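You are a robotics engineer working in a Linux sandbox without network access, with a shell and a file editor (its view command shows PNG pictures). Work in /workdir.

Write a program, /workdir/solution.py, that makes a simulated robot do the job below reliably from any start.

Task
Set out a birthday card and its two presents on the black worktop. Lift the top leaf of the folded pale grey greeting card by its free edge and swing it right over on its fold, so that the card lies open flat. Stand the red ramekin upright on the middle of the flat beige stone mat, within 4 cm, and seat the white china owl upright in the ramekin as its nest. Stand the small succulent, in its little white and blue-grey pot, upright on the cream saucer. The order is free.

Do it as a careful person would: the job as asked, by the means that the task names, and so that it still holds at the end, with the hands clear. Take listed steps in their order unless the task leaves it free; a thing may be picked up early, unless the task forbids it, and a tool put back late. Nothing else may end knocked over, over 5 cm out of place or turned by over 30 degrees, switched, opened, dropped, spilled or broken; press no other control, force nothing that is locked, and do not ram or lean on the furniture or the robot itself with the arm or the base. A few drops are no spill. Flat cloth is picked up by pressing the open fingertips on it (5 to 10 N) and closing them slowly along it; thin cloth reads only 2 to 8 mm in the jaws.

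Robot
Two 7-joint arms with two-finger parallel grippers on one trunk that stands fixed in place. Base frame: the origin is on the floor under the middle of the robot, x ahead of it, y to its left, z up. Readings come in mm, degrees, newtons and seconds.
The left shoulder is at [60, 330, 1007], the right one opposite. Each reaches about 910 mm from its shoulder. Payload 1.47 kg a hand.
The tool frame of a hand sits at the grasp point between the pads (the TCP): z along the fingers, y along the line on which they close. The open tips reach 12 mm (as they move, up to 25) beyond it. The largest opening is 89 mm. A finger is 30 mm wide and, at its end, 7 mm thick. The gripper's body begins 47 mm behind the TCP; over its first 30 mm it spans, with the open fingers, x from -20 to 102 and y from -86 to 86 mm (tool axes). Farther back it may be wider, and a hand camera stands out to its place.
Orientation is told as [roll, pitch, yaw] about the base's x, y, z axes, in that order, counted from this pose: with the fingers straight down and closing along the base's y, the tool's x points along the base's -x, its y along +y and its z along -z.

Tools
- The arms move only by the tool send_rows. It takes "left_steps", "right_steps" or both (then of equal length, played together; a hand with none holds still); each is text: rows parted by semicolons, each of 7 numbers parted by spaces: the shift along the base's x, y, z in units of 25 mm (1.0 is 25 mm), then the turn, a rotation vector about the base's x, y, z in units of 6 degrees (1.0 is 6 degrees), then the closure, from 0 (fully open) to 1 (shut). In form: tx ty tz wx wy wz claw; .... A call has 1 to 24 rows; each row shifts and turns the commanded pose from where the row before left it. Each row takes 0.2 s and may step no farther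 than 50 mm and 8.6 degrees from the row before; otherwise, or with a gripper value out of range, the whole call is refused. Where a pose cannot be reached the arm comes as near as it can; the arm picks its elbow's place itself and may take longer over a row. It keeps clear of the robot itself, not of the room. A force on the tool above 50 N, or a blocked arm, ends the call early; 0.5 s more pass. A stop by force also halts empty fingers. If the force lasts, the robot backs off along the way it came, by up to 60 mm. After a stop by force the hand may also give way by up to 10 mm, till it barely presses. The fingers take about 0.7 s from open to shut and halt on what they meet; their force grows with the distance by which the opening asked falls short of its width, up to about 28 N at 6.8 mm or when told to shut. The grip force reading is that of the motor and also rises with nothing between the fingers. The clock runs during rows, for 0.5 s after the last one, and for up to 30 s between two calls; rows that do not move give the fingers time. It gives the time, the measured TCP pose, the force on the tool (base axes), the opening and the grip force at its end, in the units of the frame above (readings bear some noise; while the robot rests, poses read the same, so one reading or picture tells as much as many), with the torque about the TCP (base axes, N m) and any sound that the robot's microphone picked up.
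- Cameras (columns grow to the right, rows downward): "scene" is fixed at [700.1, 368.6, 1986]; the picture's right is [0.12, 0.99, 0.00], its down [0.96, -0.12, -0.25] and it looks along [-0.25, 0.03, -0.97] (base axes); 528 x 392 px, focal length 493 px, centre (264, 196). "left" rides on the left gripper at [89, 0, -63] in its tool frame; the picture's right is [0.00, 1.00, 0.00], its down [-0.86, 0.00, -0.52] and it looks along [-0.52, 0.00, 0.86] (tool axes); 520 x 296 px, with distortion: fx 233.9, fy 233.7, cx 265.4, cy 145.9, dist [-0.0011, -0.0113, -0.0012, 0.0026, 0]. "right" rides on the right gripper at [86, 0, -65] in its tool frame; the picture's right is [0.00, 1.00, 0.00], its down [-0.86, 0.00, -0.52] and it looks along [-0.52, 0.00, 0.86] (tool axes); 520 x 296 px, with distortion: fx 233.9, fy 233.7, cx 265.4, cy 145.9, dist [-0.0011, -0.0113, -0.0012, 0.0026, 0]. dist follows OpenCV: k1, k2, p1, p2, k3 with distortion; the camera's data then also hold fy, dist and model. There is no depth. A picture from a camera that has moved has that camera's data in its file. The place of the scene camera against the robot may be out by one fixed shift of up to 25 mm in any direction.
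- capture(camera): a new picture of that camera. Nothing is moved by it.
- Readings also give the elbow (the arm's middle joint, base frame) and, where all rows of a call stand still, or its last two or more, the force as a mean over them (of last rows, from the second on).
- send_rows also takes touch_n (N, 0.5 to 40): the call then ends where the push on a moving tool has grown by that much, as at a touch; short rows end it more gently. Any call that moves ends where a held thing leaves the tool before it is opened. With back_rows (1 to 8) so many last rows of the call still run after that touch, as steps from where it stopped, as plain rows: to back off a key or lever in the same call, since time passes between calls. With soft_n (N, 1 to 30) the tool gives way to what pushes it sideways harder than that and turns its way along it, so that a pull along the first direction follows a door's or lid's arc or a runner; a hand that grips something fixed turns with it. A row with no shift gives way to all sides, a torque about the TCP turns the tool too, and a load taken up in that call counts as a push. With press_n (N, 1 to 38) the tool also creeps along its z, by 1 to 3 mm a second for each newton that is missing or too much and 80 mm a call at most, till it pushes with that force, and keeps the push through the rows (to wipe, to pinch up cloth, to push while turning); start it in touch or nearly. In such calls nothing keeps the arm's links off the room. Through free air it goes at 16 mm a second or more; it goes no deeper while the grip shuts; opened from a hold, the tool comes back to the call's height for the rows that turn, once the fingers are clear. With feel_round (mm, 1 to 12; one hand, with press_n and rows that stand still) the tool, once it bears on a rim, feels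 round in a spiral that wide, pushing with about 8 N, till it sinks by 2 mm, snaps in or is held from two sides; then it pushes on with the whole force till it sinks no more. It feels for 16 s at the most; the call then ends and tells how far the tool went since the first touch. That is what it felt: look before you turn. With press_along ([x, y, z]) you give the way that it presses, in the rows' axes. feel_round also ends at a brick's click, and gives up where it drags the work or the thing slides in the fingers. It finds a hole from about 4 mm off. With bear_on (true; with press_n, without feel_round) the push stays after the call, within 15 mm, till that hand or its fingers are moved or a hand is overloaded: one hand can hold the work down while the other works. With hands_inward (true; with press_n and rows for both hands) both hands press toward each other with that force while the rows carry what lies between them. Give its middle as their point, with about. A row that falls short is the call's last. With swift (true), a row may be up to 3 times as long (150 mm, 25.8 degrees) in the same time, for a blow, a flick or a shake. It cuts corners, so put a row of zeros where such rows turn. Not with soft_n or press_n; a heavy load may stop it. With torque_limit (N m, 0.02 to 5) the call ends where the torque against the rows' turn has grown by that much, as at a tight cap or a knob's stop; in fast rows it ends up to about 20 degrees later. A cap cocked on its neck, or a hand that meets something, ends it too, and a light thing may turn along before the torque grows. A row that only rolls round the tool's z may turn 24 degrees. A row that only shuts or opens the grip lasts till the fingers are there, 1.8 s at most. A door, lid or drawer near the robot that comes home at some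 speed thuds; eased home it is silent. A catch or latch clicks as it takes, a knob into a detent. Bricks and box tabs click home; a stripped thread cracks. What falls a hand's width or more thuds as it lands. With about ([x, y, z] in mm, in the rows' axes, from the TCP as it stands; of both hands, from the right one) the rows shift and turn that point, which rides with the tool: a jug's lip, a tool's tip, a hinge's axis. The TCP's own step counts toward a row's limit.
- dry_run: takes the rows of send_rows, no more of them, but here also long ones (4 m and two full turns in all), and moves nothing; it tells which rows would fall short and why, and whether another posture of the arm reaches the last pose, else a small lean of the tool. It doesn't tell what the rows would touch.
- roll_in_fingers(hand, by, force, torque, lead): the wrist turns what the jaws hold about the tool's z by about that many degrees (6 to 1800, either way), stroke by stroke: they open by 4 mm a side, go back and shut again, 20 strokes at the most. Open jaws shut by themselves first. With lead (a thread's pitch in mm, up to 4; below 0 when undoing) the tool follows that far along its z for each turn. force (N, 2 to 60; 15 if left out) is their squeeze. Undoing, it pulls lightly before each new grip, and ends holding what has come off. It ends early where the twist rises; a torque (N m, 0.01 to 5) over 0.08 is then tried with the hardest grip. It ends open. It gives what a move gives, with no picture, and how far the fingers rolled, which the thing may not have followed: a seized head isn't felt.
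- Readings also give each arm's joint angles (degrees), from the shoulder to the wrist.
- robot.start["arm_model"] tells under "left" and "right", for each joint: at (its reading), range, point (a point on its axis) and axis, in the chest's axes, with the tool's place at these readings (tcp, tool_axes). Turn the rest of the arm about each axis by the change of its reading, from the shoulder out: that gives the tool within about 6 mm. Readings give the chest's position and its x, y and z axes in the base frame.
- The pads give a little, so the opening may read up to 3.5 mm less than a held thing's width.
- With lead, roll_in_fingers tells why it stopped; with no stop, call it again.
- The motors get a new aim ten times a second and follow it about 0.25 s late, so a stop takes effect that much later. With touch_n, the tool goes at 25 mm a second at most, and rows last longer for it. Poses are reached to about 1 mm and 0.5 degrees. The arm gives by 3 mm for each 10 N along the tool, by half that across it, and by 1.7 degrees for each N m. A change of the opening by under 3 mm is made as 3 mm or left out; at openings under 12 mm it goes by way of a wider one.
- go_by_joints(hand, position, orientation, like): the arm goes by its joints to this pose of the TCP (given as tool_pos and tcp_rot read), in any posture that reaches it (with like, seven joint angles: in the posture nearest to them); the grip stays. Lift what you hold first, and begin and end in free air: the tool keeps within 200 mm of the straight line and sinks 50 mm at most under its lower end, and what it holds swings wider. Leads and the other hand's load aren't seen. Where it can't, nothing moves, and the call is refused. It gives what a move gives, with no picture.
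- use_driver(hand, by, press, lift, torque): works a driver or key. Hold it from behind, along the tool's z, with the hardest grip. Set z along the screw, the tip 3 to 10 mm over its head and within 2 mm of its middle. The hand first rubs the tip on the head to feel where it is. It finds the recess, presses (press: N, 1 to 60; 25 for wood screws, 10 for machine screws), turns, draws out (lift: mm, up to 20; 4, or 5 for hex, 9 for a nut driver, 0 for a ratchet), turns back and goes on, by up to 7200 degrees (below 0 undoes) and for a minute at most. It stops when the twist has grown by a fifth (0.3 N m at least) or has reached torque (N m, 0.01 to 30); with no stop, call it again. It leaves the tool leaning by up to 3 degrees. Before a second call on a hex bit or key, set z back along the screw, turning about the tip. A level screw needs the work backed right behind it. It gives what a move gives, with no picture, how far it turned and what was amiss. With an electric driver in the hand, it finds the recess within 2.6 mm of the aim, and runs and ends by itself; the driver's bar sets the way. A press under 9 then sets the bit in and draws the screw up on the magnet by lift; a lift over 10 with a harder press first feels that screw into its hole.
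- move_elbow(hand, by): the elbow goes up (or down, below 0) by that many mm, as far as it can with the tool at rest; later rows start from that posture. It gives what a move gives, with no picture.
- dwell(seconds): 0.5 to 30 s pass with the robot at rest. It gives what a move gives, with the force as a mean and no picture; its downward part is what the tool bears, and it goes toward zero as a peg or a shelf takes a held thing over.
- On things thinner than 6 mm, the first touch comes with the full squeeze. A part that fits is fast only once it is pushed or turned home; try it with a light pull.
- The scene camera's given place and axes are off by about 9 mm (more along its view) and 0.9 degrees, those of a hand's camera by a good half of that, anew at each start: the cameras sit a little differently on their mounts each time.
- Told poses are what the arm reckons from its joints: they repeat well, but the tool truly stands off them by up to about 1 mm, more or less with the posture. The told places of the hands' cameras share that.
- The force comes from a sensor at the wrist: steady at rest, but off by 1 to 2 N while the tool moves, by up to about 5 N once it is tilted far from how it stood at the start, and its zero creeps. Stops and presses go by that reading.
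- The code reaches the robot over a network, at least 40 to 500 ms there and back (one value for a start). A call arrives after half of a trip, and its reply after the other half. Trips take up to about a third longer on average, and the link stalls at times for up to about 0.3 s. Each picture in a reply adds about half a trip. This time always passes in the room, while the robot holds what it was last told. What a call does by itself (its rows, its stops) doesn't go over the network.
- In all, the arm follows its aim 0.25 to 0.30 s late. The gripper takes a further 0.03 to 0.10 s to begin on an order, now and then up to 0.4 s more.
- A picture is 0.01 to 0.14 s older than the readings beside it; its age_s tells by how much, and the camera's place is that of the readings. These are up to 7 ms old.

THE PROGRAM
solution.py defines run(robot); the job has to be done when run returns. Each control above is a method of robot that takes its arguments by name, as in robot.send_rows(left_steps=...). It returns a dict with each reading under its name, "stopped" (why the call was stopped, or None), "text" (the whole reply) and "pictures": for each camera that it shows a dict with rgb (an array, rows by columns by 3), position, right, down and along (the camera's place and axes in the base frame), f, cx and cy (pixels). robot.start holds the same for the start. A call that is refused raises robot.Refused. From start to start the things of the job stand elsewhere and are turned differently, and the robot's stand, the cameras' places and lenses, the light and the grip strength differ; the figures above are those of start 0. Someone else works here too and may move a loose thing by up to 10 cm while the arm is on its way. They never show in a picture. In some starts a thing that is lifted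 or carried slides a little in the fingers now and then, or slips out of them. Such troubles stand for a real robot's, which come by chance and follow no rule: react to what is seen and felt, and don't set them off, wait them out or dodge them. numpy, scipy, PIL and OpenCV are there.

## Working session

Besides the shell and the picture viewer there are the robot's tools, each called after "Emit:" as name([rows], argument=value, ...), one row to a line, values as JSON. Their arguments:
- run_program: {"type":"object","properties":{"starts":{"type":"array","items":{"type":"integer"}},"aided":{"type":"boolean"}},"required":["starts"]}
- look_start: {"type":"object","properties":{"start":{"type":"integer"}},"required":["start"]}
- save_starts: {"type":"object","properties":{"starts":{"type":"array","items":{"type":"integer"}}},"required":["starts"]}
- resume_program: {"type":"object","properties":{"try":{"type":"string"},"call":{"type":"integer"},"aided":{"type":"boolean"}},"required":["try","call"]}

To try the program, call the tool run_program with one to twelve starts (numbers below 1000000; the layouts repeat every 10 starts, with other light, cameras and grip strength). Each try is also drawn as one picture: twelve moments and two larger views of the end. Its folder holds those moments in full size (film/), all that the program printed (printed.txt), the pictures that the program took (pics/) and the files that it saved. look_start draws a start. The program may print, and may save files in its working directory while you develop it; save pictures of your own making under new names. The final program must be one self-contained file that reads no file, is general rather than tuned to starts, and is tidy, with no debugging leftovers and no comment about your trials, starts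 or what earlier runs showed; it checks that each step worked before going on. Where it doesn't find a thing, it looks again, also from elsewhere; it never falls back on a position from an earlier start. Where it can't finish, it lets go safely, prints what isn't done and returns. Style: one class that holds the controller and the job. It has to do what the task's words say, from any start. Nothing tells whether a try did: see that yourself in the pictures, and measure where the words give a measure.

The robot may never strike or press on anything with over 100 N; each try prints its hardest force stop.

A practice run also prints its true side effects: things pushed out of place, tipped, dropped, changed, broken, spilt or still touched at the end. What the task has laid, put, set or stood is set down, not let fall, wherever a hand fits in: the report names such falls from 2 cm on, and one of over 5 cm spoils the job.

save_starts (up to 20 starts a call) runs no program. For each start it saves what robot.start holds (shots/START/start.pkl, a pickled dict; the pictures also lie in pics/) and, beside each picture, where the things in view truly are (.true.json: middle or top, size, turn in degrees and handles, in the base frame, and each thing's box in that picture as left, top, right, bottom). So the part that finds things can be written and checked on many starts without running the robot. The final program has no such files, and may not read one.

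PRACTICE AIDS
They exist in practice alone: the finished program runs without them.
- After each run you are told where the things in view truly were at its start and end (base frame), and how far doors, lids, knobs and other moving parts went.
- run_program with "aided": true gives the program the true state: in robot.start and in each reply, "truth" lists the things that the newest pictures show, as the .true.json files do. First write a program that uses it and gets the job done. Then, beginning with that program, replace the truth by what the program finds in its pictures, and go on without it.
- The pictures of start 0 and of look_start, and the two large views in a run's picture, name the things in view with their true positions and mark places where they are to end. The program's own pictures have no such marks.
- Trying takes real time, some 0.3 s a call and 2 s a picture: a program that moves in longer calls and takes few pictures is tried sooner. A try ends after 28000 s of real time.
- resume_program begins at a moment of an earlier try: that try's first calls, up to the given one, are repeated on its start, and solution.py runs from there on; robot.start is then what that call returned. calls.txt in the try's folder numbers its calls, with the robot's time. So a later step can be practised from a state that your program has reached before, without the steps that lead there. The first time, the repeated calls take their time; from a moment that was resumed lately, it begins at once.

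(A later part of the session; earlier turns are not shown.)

Emit:
run_program(starts=[165,161,163,167], aided=true)

```text
start 165: the program ran to its end; ended at 257 s after 122 calls; force stops 0; side effects: none; picture: runs/035_start165/film.png
truly, at the start (base frame, mm): greeting card back leaf middle [400.0, 245.0, 951.0], turned to 31.9 degrees (shut 0.0, open 180.0); ramekin middle [426.0, 489.0, 933.0], turned -63.0 degrees; stone plant mat middle [341.0, 723.0, 914.0], turned 77.0 degrees; white china owl middle [616.0, 523.0, 958.0], turned -104.0 degrees; ramekin top [426.0, 489.0, 918.0], turned -63.0 degrees; small succulent middle [669.0, 416.0, 956.0], turned -179.0 degrees; saucer top [657.0, 211.0, 916.0], turned -172.0 degrees; greeting card middle [400.0, 257.0, 910.0], turned 0.0 degrees; front left hob knob middle [360.0, -155.0, 862.0], turned to 0.0 degrees (shut 0.0, open -270.0); rear left hob knob middle [360.0, -225.0, 862.0], turned to 0.0 degrees (shut 0.0, open -270.0); rear right hob knob middle [360.0, -295.0, 862.0], turned to 0.0 degrees (shut 0.0, open -270.0); saucer middle [657.0, 211.0, 920.0], turned -172.0 degrees
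truly, at the end (base frame, mm): greeting card back leaf middle [400.0, 245.0, 951.0], turned to 31.9 degrees (shut 0.0, open 180.0); ramekin middle [423.0, 490.0, 933.0], turned -63.0 degrees; stone plant mat middle [341.0, 723.0, 914.0], turned 77.0 degrees; white china owl middle [616.0, 523.0, 958.0], turned -104.0 degrees; ramekin top [423.0, 490.0, 918.0], turned -63.0 degrees; small succulent middle [655.0, 211.0, 963.0], turned 120.0 degrees; greeting card middle [400.0, 257.0, 910.0], turned 0.0 degrees; scone middle [743.0, -333.0, 1064.0]; scone middle [688.0, -268.0, 985.0]; front right hob knob middle [360.0, -365.0, 862.0], turned to 0.0 degrees (shut 0.0, open -270.0); rear right hob knob middle [360.0, -295.0, 862.0], turned to 0.0 degrees (shut 0.0, open -270.0); scone middle [728.0, -336.0, 985.0]; rear left hob knob middle [360.0, -225.0, 862.0], turned to 0.0 degrees (shut 0.0, open -270.0); scone middle [754.0, -374.0, 1024.0]; top left oven knob middle [360.0, -455.0, 862.0], turned to 0.0 degrees (shut 0.0, open 270.0); scone middle [732.0, -415.0, 985.0]
truly, parts that move: greeting card back leaf turns from 0 (shut) to 180 (open) degrees: 31.9 at the start, 31.9 to 31.9 on the way, 31.9 at the end; front left hob knob turns from 0 (shut) to -270 (open) degrees: 0 at the start, 0 to 0 on the way, 0 at the end; rear left hob knob turns from 0 (shut) to -270 (open) degrees: 0 at the start, 0 to 0 on the way, 0 at the end; rear right hob knob turns from 0 (shut) to -270 (open) degrees: 0 at the start, 0 to 0 on the way, 0 at the end; front right hob knob turns from 0 (shut) to -270 (open) degrees: 0 at the start, 0 to 0 on the way, 0 at the end; top left oven knob turns from 0 (shut) to 270 (open) degrees: 0 at the start, 0 to 0 on the way, 0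 at the end; left unit top drawer slides from 0 (shut) to 420 (open) mm: 0 at the start, 0 to 0 on the way, 0 at the end
All done.

start 161: the program ran to its end; ended at 432 s after 201 calls; force stops 0; side effects: none; picture: runs/035_start161/film.png
truly, at the start (base frame, mm): greeting card back leaf middle [400.0, 145.0, 951.0], turned to 31.9 degrees (shut 0.0, open 180.0); ramekin middle [398.0, 358.0, 933.0], turned 103.0 degrees; stone plant mat middle [532.0, 660.0, 914.0], turned -159.0 degrees; white china owl middle [533.0, 457.0, 958.0], turned -88.0 degrees; ramekin top [398.0, 358.0, 918.0], turned 103.0 degrees; small succulent middle [544.0, 308.0, 956.0], turned -143.0 degrees; saucer top [617.0, -29.0, 916.0], turned 58.0 degrees; greeting card middle [400.0, 157.0, 910.0], turned 0.0 degrees; saucer middle [617.0, -29.0, 920.0], turned 58.0 degrees; front left hob knob middle [360.0, -255.0, 862.0], turned to 0.0 degrees (shut 0.0, open -270.0); left unit top drawer middle [555.0, 192.0, 764.0], slid to 0.0 (shut 0.0, open 420.0)
truly, at the end (base frame, mm): ramekin middle [398.0, 358.0, 933.0], turned 103.0 degrees; stone plant mat middle [532.0, 660.0, 914.0], turned -159.0 degrees; white china owl middle [565.0, 460.0, 958.0], turned -90.0 degrees; ramekin top [398.0, 358.0, 918.0], turned 103.0 degrees; small succulent middle [618.0, -30.0, 963.0], turned 172.0 degrees; saucer top [617.0, -29.0, 916.0], turned 58.0 degrees; scone middle [688.0, -368.0, 985.0]; greeting card middle [400.0, 157.0, 910.0], turned 0.0 degrees; scone middle [729.0, -396.0, 1024.0]; rear left hob knob middle [360.0, -325.0, 862.0], turned to 0.0 degrees (shut 0.0, open -270.0); scone middle [743.0, -433.0, 1064.0]; rear right hob knob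 middle [360.0, -395.0, 862.0], turned to 0.0 degrees (shut 0.0, open -270.0); front left hob knob middle [360.0, -255.0, 862.0], turned to 0.0 degrees (shut 0.0, open -270.0); front right hob knob middle [360.0, -465.0, 862.0], turned to 0.0 degrees (shut 0.0, open -270.0); scone middle [728.0, -436.0, 985.0]; grey butter dish cover middle [765.0, -258.0, 1010.0], turned -88.0 degrees
truly, parts that move: greeting card back leaf turns from 0 (shut) to 180 (open) degrees: 31.9 at the start, 31.9 to 31.9 on the way, 31.9 at the end; front left hob knob turns from 0 (shut) to -270 (open) degrees: 0 at the start, 0 to 0 on the way, 0 at the end; left unit top drawer slides from 0 (shut) to 420 (open) mm: 0 at the start, 0 to 0 on the way, 0 at the end; rear left hob knob turns from 0 (shut) to -270 (open) degrees: 0 at the start, 0 to 0 on the way, 0 at the end; rear right hob knob turns from 0 (shut) to -270 (open) degrees: 0 at the start, 0 to 0 on the way, 0 at the end; front right hob knob turns from 0 (shut) to -270 (open) degrees: 0 at the start, 0 to 0 on the way, 0 at the end; star lamp button slides from 0 (shut) to 4 (open) mm: -0 at the start, -0 to -0 on the way, -0 at the end
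Trouble: the fingers touched something on their way round the succulent
Trouble: the succulent slid in the fingers
Trouble: the succulent slid in the fingers
All done.

start 163: the program ran to its end; ended at 228 s after 128 calls; force stops 0; side effects: none; picture: runs/035_start163/film.png
truly, at the start (base frame, mm): greeting card back leaf middle [350.0, 145.0, 951.0], turned to 31.9 degrees (shut 0.0, open 180.0); ramekin middle [326.0, 316.0, 933.0], turned 58.0 degrees; stone plant mat middle [464.0, 651.0, 914.0], turned 103.0 degrees; white china owl middle [631.0, 456.0, 958.0], turned -5.0 degrees; ramekin top [326.0, 316.0, 918.0], turned 58.0 degrees; small succulent middle [522.0, 316.0, 956.0], turned -113.0 degrees; saucer top [627.0, -34.0, 916.0], turned -95.0 degrees; rear left hob knob middle [310.0, -325.0, 862.0], turned to 0.0 degrees (shut 0.0, open -270.0); rear right hob knob middle [310.0, -395.0, 862.0], turned to 0.0 degrees (shut 0.0, open -270.0); front left hob knob middle [310.0, -255.0, 862.0], turned to 0.0 degrees (shut 0.0, open -270.0); greeting card middle [350.0, 157.0, 910.0], turned 0.0 degrees; front right hob knob middle [310.0, -465.0, 862.0], turned to 0.0 degrees (shut 0.0, open -270.0); scone middle [638.0, -368.0, 985.0]; scone middle [679.0, -396.0, 1024.0]; scone middle [693.0, -433.0, 1064.0]; top left oven knob middle [310.0, -555.0, 862.0], turned to 0.0 degrees (shut 0.0, open 270.0)
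truly, at the end (base frame, mm): greeting card back leaf middle [350.0, 145.0, 951.0], turned to 31.9 degrees (shut 0.0, open 180.0); ramekin middle [326.0, 316.0, 933.0], turned 58.0 degrees; stone plant mat middle [464.0, 651.0, 914.0], turned 103.0 degrees; white china owl middle [631.0, 456.0, 958.0], turned -5.0 degrees; small succulent middle [627.0, -33.0, 963.0], turned 134.0 degrees; saucer top [627.0, -34.0, 916.0], turned -95.0 degrees; scone middle [638.0, -368.0, 985.0]; scone middle [679.0, -396.0, 1024.0]; scone middle [693.0, -433.0, 1064.0]; scone middle [678.0, -436.0, 985.0]; grey butter dish cover middle [715.0, -258.0, 1010.0], turned -88.0 degrees; scone middle [704.0, -474.0, 1024.0]; greeting card middle [350.0, 157.0, 910.0], turned 0.0 degrees; scone middle [718.0, -370.0, 985.0]; rear left hob knob middle [310.0, -325.0, 862.0], turned to 0.0 degrees (shut 0.0, open -270.0); grey butter dish middle [715.0, -258.0, 974.0], turned -88.0 degrees
truly, parts that move: greeting card back leaf turns from 0 (shut) to 180 (open) degrees: 31.9 at the start, 31.9 to 31.9 on the way, 31.9 at the end; rear left hob knob turns from 0 (shut) to -270 (open) degrees: 0 at the start, 0 to 0 on the way, 0 at the end; rear right hob knob turns from 0 (shut) to -270 (open) degrees: 0 at the start, 0 to 0 on the way, 0 at the end; front left hob knob turns from 0 (shut) to -270 (open) degrees: 0 at the start, 0 to 0 on the way, 0 at the end; front right hob knob turns from 0 (shut) to -270 (open) degrees: 0 at the start, 0 to 0 on the way, 0 at the end; top left oven knob turns from 0 (shut) to 270 (open) degrees: 0 at the start, 0 to 0 on the way, 0 at the end; left unit top drawer slides from 0 (shut) to 420 (open) mm: 0 at the start, 0 to 0 on the way, 0 at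 the end; star lamp button slides from 0 (shut) to 4 (open) mm: -0 at the start, -0 to -0 on the way, -0 at the end
All done.

start 167: the program ran to its end; ended at 127 s after 66 calls; force stops 0; side effects: small succulent tipped; picture: runs/035_start167/film.png
truly, at the start (base frame, mm): greeting card back leaf middle [450.0, 145.0, 951.0], turned to 31.9 degrees (shut 0.0, open 180.0); ramekin middle [474.0, 419.0, 933.0], turned -47.0 degrees; stone plant mat middle [479.0, 677.0, 914.0], turned -150.0 degrees; white china owl middle [633.0, 412.0, 958.0], turned -78.0 degrees; ramekin top [474.0, 419.0, 918.0], turned -47.0 degrees; small succulent middle [720.0, 246.0, 956.0], turned -108.0 degrees; saucer top [643.0, 27.0, 916.0], turned 62.0 degrees; greeting card middle [450.0, 157.0, 910.0], turned 0.0 degrees; saucer middle [643.0, 27.0, 920.0], turned 62.0 degrees
truly, at the end (base frame, mm): greeting card back leaf middle [450.0, 145.0, 951.0], turned to 31.9 degrees (shut 0.0, open 180.0); ramekin middle [474.0, 419.0, 933.0], turned -47.0 degrees; stone plant mat middle [479.0, 677.0, 914.0], turned -150.0 degrees; white china owl middle [633.0, 412.0, 958.0], turned -78.0 degrees; ramekin top [474.0, 419.0, 918.0], turned -47.0 degrees; small succulent middle [692.0, 236.0, 949.0], turned 156.0 degrees; saucer top [643.0, 27.0, 916.0], turned 62.0 degrees; saucer middle [643.0, 27.0, 920.0], turned 62.0 degrees; greeting card middle [450.0, 157.0, 910.0], turned 0.0 degrees; ivy in a canvas pot middle [896.0, 410.0, 1076.0], turned -90.0 degrees; two-tone candle jar middle [827.0, 511.0, 965.0], turned -90.0 degrees; rear left hob knob middle [410.0, -325.0, 862.0], turned to 0.0 degrees (shut 0.0, open -270.0); black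 star lamp middle [971.0, 101.0, 1144.0], turned -90.0 degrees; rear right hob knob middle [410.0, -395.0, 862.0], turned to 0.0 degrees (shut 0.0, open -270.0); front left hob knob middle [410.0, -255.0, 862.0], turned to 0.0 degrees (shut 0.0, open -270.0); front right hob knob middle [410.0, -465.0, 862.0], turned to 0.0 degrees (shut 0.0, open -270.0)
truly, parts that move: greeting card back leaf turns from 0 (shut) to 180 (open) degrees: 31.9 at the start, 31.9 to 31.9 on the way, 31.9 at the end; rear left hob knob turns from 0 (shut) to -270 (open) degrees: 0 at the start, 0 to 0 on the way, 0 at the end; rear right hob knob turns from 0 (shut) to -270 (open) degrees: 0 at the start, 0 to 0 on the way, 0 at the end; front left hob knob turns from 0 (shut) to -270 (open) degrees: 0 at the start, 0 to 0 on the way, 0 at the end; front right hob knob turns from 0 (shut) to -270 (open) degrees: 0 at the start, 0 to 0 on the way, 0 at the end; top left oven knob turns from 0 (shut) to 270 (open) degrees: 0 at the start, 0 to 0 on the way, 0 at the end; left unit top drawer slides from 0 (shut) to 420 (open) mm: 0 at the start, 0 to 0 on the way, 0 at the end
Trouble: the left hand fell short
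Trouble: the left hand fell short
Not done: the succulent on the saucer
```

```bash
cd /workdir; for s in 165 161 163 167; do echo == $s; grep -E "!! (Trouble|MOVED|All|Not)|stop |posture|righting|lower" runs/035_start$s/dbg.txt | cut -c1-210 | head -24; done; tail -12 runs/035_start167/dbg.txt | cut -c1-220
```

```text
== 165
    stop stopped in row 5 (left hand): the force  [620.9, 427.7, 968.8] [-0.1, -0.5, -2.6] [0.06, -0.03, 0.06]
    lower succulent 29.8 err [36.1 -6.7 20.3] !! BIG F [-0.1, -0.5, -2.6] w 78.1 tilt 57
!! MOVED succulent [631.0, 425.0, 966.0] -142.0 -> [620.0, 426.0, 962.0] -131.0 t 116.8 tcp [620.5, 427.6, 969.5]
!! MOVED succulent [620.0, 426.0, 962.0] -131.0 -> [611.0, 432.0, 949.0] -101.0 t 118.9 tcp [587.3, 434.3, 1069.6]
!! Trouble: TOPPLED {'name': 'small succulent', 'centre': [611.0, 432.0, 949.0], 'size': [78.0, 78.0, 93.0], 'yaw': -101.0, 'tilt': 90, 'foot_top_z': [894.0, 1004.0]}
    posture succulent [608.5 433.1 910.  168.8  90. ] 0.59 true {'name': 'small succulent', 'centre': [611.0, 432.0, 949.0], 'size': [78.0, 78.0, 93.0], 'yaw': -101.0, 'tilt': 90, 'foot_top_z': [894.0, 1004.0]}
    posture succulent [608.1 433.1 910.  168.8  90. ] 0.51 true {'name': 'small succulent', 'centre': [611.0, 432.0, 949.0], 'size': [78.0, 78.0, 93.0], 'yaw': -101.0, 'tilt': 90, 'foot_top_z': [894.0, 1004.0]}
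    posture succulent [ 608.8  432.9  910.  -191.2   90. ] 0.57 true {'name': 'small succulent', 'centre': [611.0, 432.0, 949.0], 'size': [78.0, 78.0, 93.0], 'yaw': -101.0, 'tilt': 90, 'foot_top_z': [894.0, 100
righting succulent [ 608.6  433.1  910.  -191.2   90. ] [([599.0, 435.0, 952.0], [-0.0, 52.0, 169.0]), ([559.0, 380.0, 966.0], [0.0, -38.0, 96.0])] [54, 54, 25, 0, 0, 0, 0, 0, 0] 6.3s
    stop stopped in row 8 (left hand): the force  [558.5, 380.4, 968.2] [0.8, -2.9, -4.1] [0.44, 0.09, 0.03]
    lower succulent 2.2 err [-0.1 -2.4  1.7] F [0.8, -2.9, -4.1] w 77.6 tilt 0
    stop stopped in row 11 (left hand): the force [654.0, 212.2, 972.5] [-0.1, 0.2, -1.5] [-0.04, 0.0, -0.02]
    lower succulent 0.1 err [-1.3  1.6 -0.4] F [-0.1, 0.2, -1.5] w 77.6 tilt 0
!! All done.
== 161
!! MOVED owl [533.0, 457.0, 958.0] -88.0 -> [564.0, 459.0, 958.0] -89.0 t 114.0 tcp [536.9, 357.1, 984.6]
    stop stopped in row 2 (left hand): the force  [536.5, 357.0, 984.5] [-0.3, -0.5, -0.9] [0.25, 0.01, 0.0]
    lower succulent 44.5 err [  6.3 -36.5  22. ] !! BIG F [-0.3, -0.5, -0.9] w 77.2 tilt 57
!! MOVED succulent [537.0, 346.0, 979.0] 173.0 -> [537.0, 364.0, 949.0] -171.0 t 116.6 tcp [536.5, 355.9, 984.6]
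!! Trouble: TOPPLED {'name': 'small succulent', 'centre': [537.0, 364.0, 949.0], 'size': [78.0, 78.0, 93.0], 'yaw': -171.0, 'tilt': 90, 'foot_top_z': [897.0, 1001.0]}
    posture succulent [535.  365.9 910.   99.4  90. ] 0.57 true {'name': 'small succulent', 'centre': [537.0, 364.0, 949.0], 'size': [78.0, 78.0, 93.0], 'yaw': -171.0, 'tilt': 90, 'foot_top_z': [897.0, 1001.0]}
    posture succulent [535.8 366.1 910.   98.4  90. ] 0.58 true {'name': 'small succulent', 'centre': [537.0, 364.0, 949.0], 'size': [78.0, 78.0, 93.0], 'yaw': -171.0, 'tilt': 90, 'foot_top_z': [897.0, 1001.0]}
    posture succulent [535.  366.6 910.   99.4  90. ] 0.55 true {'name': 'small succulent', 'centre': [537.0, 364.0, 949.0], 'size': [78.0, 78.0, 93.0], 'yaw': -171.0, 'tilt': 90, 'foot_top_z': [897.0, 1001.0]}
righting succulent [535.  366.8 910.   99.4  90. ] [([533.0, 376.0, 958.0], [-19.0, 38.0, 87.0]), ([538.0, 358.0, 966.0], [-0.0, -50.0, 94.0])] [64, 8, 0, 0, 0, 0, 0, 0, 0] 7.5s
    stop stopped in row 8 (left hand): the force  [538.6, 358.4, 968.4] [0.3, 0.5, -2.8] [-0.1, 0.03, 0.05]
    lower succulent 2.4 err [-2.6 -0.   1.9] F [0.3, 0.5, -2.8] w 77.5 tilt 0
    stop stopped in row 12 (left hand): the force [522.1, 357.7, 1019.5] [0.6, 0.6, 1.6] [-0.15, 0.01, 0.0]
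!! MOVED succulent [539.0, 367.0, 956.0] 173.0 -> [529.0, 287.0, 956.0] 175.0 t 229.1 tcp [522.1, 357.7, 1019.5]
!! Trouble: the fingers touched something on their way round the succulent
    stop stopped in row 2 (left hand): the force  [560.3, 161.9, 991.1] [0.3, 0.9, 0.4] [-0.04, 0.01, -0.03]
    lower succulent -3.8 err [ 2.6 -0.2 -3.3] F [0.3, 0.9, 0.4] w 77.2 tilt 0
!! Trouble: the succulent slid in the fingers
    stop stopped in row 3 (left hand): the force  [560.3, 161.9, 991.1] [0.2, 0.4, 0.4] [-0.06, 0.03, -0.03]
    lower succulent -3.8 err [ 2.6 -0.2 -3.3] F [0.2, 0.4, 0.4] w 77.2 tilt 0
    stop stopped in row 2 (left hand): the force  [552.5, 115.5, 991.1] [0.0, 0.7, -0.7] [-0.08, 0.01, 0.0]
    lower succulent 2.5 err [-1.9  1.5  2. ] F [0.0, 0.7, -0.7] w 76.8 tilt 0
!! Trouble: the succulent slid in the fingers
    stop stopped in row 3 (left hand): the force  [553.2, 115.6, 991.0] [0.4, 0.2, -2.1] [-0.1, 0.0, 0.0]
    lower succulent 2.4 err [-2.2  0.6  1.9] F [0.4, 0.2, -2.1] w 76.8 tilt 0
== 163
    stop stopped in row 5 (left hand): the force  [492.2, 355.1, 971.0] [-0.2, -0.5, -3.0] [0.03, -0.01, 0.07]
    lower succulent 30.6 err [ 24.  -30.7  21.1] !! BIG F [-0.2, -0.5, -3.0] w 77.5 tilt 58
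!! MOVED succulent [498.0, 348.0, 966.0] -140.0 -> [492.0, 359.0, 961.0] -141.0 t 103.8 tcp [492.0, 355.9, 971.6]
!! MOVED succulent [492.0, 359.0, 961.0] -141.0 -> [476.0, 358.0, 949.0] -141.0 t 105.6 tcp [470.4, 382.0, 1069.5]
!! Trouble: TOPPLED {'name': 'small succulent', 'centre': [476.0, 358.0, 949.0], 'size': [78.0, 78.0, 93.0], 'yaw': -141.0, 'tilt': 90, 'foot_top_z': [902.0, 996.0]}
    posture succulent [475.2 358.8 910.  129.4  90. ] 0.59 true {'name': 'small succulent', 'centre': [476.0, 358.0, 949.0], 'size': [78.0, 78.0, 93.0], 'yaw': -141.0, 'tilt': 90, 'foot_top_z': [902.0, 996.0]}
    posture succulent [475.4 359.4 910.  130.3  90. ] 0.57 true {'name': 'small succulent', 'centre': [476.0, 358.0, 949.0], 'size': [78.0, 78.0, 93.0], 'yaw': -141.0, 'tilt': 90, 'foot_top_z': [902.0, 996.0]}
    posture succulent [474.8 359.4 910.  130.3  90. ] 0.58 true {'name': 'small succulent', 'centre': [476.0, 358.0, 949.0], 'size': [78.0, 78.0, 93.0], 'yaw': -141.0, 'tilt': 90, 'foot_top_z': [902.0, 996.0]}
righting succulent [474.8 359.4 910.  130.1  90. ] [([469.0, 367.0, 952.0], [0.0, 40.0, 130.0]), ([475.0, 356.0, 966.0], [-0.0, -50.0, 94.0])] [0, 0, 0, 0, 0, 0, 0, 0, 0] 7.3s
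    stop stopped in row 8 (left hand): the force  [474.8, 356.6, 969.1] [0.2, 0.2, -3.1] [-0.01, -0.01, 0.04]
    lower succulent 3.1 err [ 0.6 -0.2  2.6] F [0.2, 0.2, -3.1] w 78.0 tilt 1
    stop stopped in row 12 (left hand): the force [626.7, -32.0, 972.5] [0.4, -0.4, -2.1] [-0.01, -0.02, -0.02]
    lower succulent 0.1 err [ 0.1 -0.1 -0.4] F [0.4, -0.4, -2.1] w 77.5 tilt 0
!! All done.
== 167
!! MOVED succulent [720.0, 246.0, 956.0] -108.0 -> [673.0, 187.0, 957.0] -102.0 t 92.2 tcp [711.4, 246.2, 1053.2]
    stop stopped in row 4 (left hand): the force  [686.7, 226.7, 972.2] [0.4, 0.9, -2.5] [-0.06, -0.01, -0.01]
    lower succulent 27.6 err [-12.5 -32.4  17.1] !! BIG F [0.4, 0.9, -2.5] w 77.1 tilt 51
!! MOVED succulent [683.0, 219.0, 967.0] 175.0 -> [690.0, 229.0, 964.0] 170.0 t 124.2 tcp [686.8, 227.6, 973.1]
!! MOVED succulent [690.0, 229.0, 964.0] 170.0 -> [692.0, 236.0, 949.0] 156.0 t 125.3 tcp [687.3, 231.2, 974.8]
!! Trouble: the left hand fell short
!! Trouble: the left hand fell short
!! Not done: the succulent on the saucer
    elbow [340.1, 383.1, 1093.9] [40.9, -331.1, 1304.0] [-16.2, 64.1, 31.2, 32.8, 20.0, 104.8, 73.3] [0.2, -50.6, -112.2] [0.4, 0.9, -2.5] 77.1
    lower succulent 27.6 err [-12.5 -32.4  17.1] !! BIG F [0.4, 0.9, -2.5] w 77.1 tilt 51
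    elbow [340.1, 383.1, 1093.9] [40.9, -331.1, 1304.0] [-16.2, 64.2, 31.3, 32.6, 20.0, 104.9, 73.3] [0.4, -50.5, -112.3] [1.2, 2.2, 2.1] 88.8
!! MOVED succulent [683.0, 219.0, 967.0] 175.0 -> [690.0, 229.0, 964.0] 170.0 t 124.2 tcp [686.8, 227.6, 973.1]
    elbow [352.1, 364.1, 1053.9] [40.9, -331.1, 1304.0] [-12.2, 72.2, 32.7, 16.0, 17.8, 112.2, 76.2] [0.3, -50.5, -112.3] [0.6, 0.5, -0.1] 88.8
!! MOVED succulent [690.0, 229.0, 964.0] 170.0 -> [692.0, 236.0, 949.0] 156.0 t 125.3 tcp [687.3, 231.2, 974.8]
!! Trouble: the left hand fell short
    elbow [352.0, 364.1, 1055.1] [40.9, -331.1, 1304.0] [-12.3, 72.1, 32.7, 16.1, 17.8, 112.1, 76.2] [0.4, -50.5, -112.3] [1.0, 0.5, 0.0] 88.8
    elbow [350.9, 367.8, 1058.9] [40.9, -331.1, 1304.0] [-13.0, 71.3, 32.6, 17.6, 17.9, 111.8, 76.6] [-0.4, -50.5, -111.2] [0.6, 0.6, 0.3] 88.8
!! Trouble: the left hand fell short
!! Not done: the succulent on the saucer
END t 126.9 pictures 25 cpu 33
```

```bash
cd /workdir; cp dev/main.py dev/main_v10.py; cp dev/main.py solution.py; python3 -c "import ast;ast.parse(open('solution.py').read())"; tail -3 solution.py
```

```text
def run(robot):
    Job(robot).run()
```

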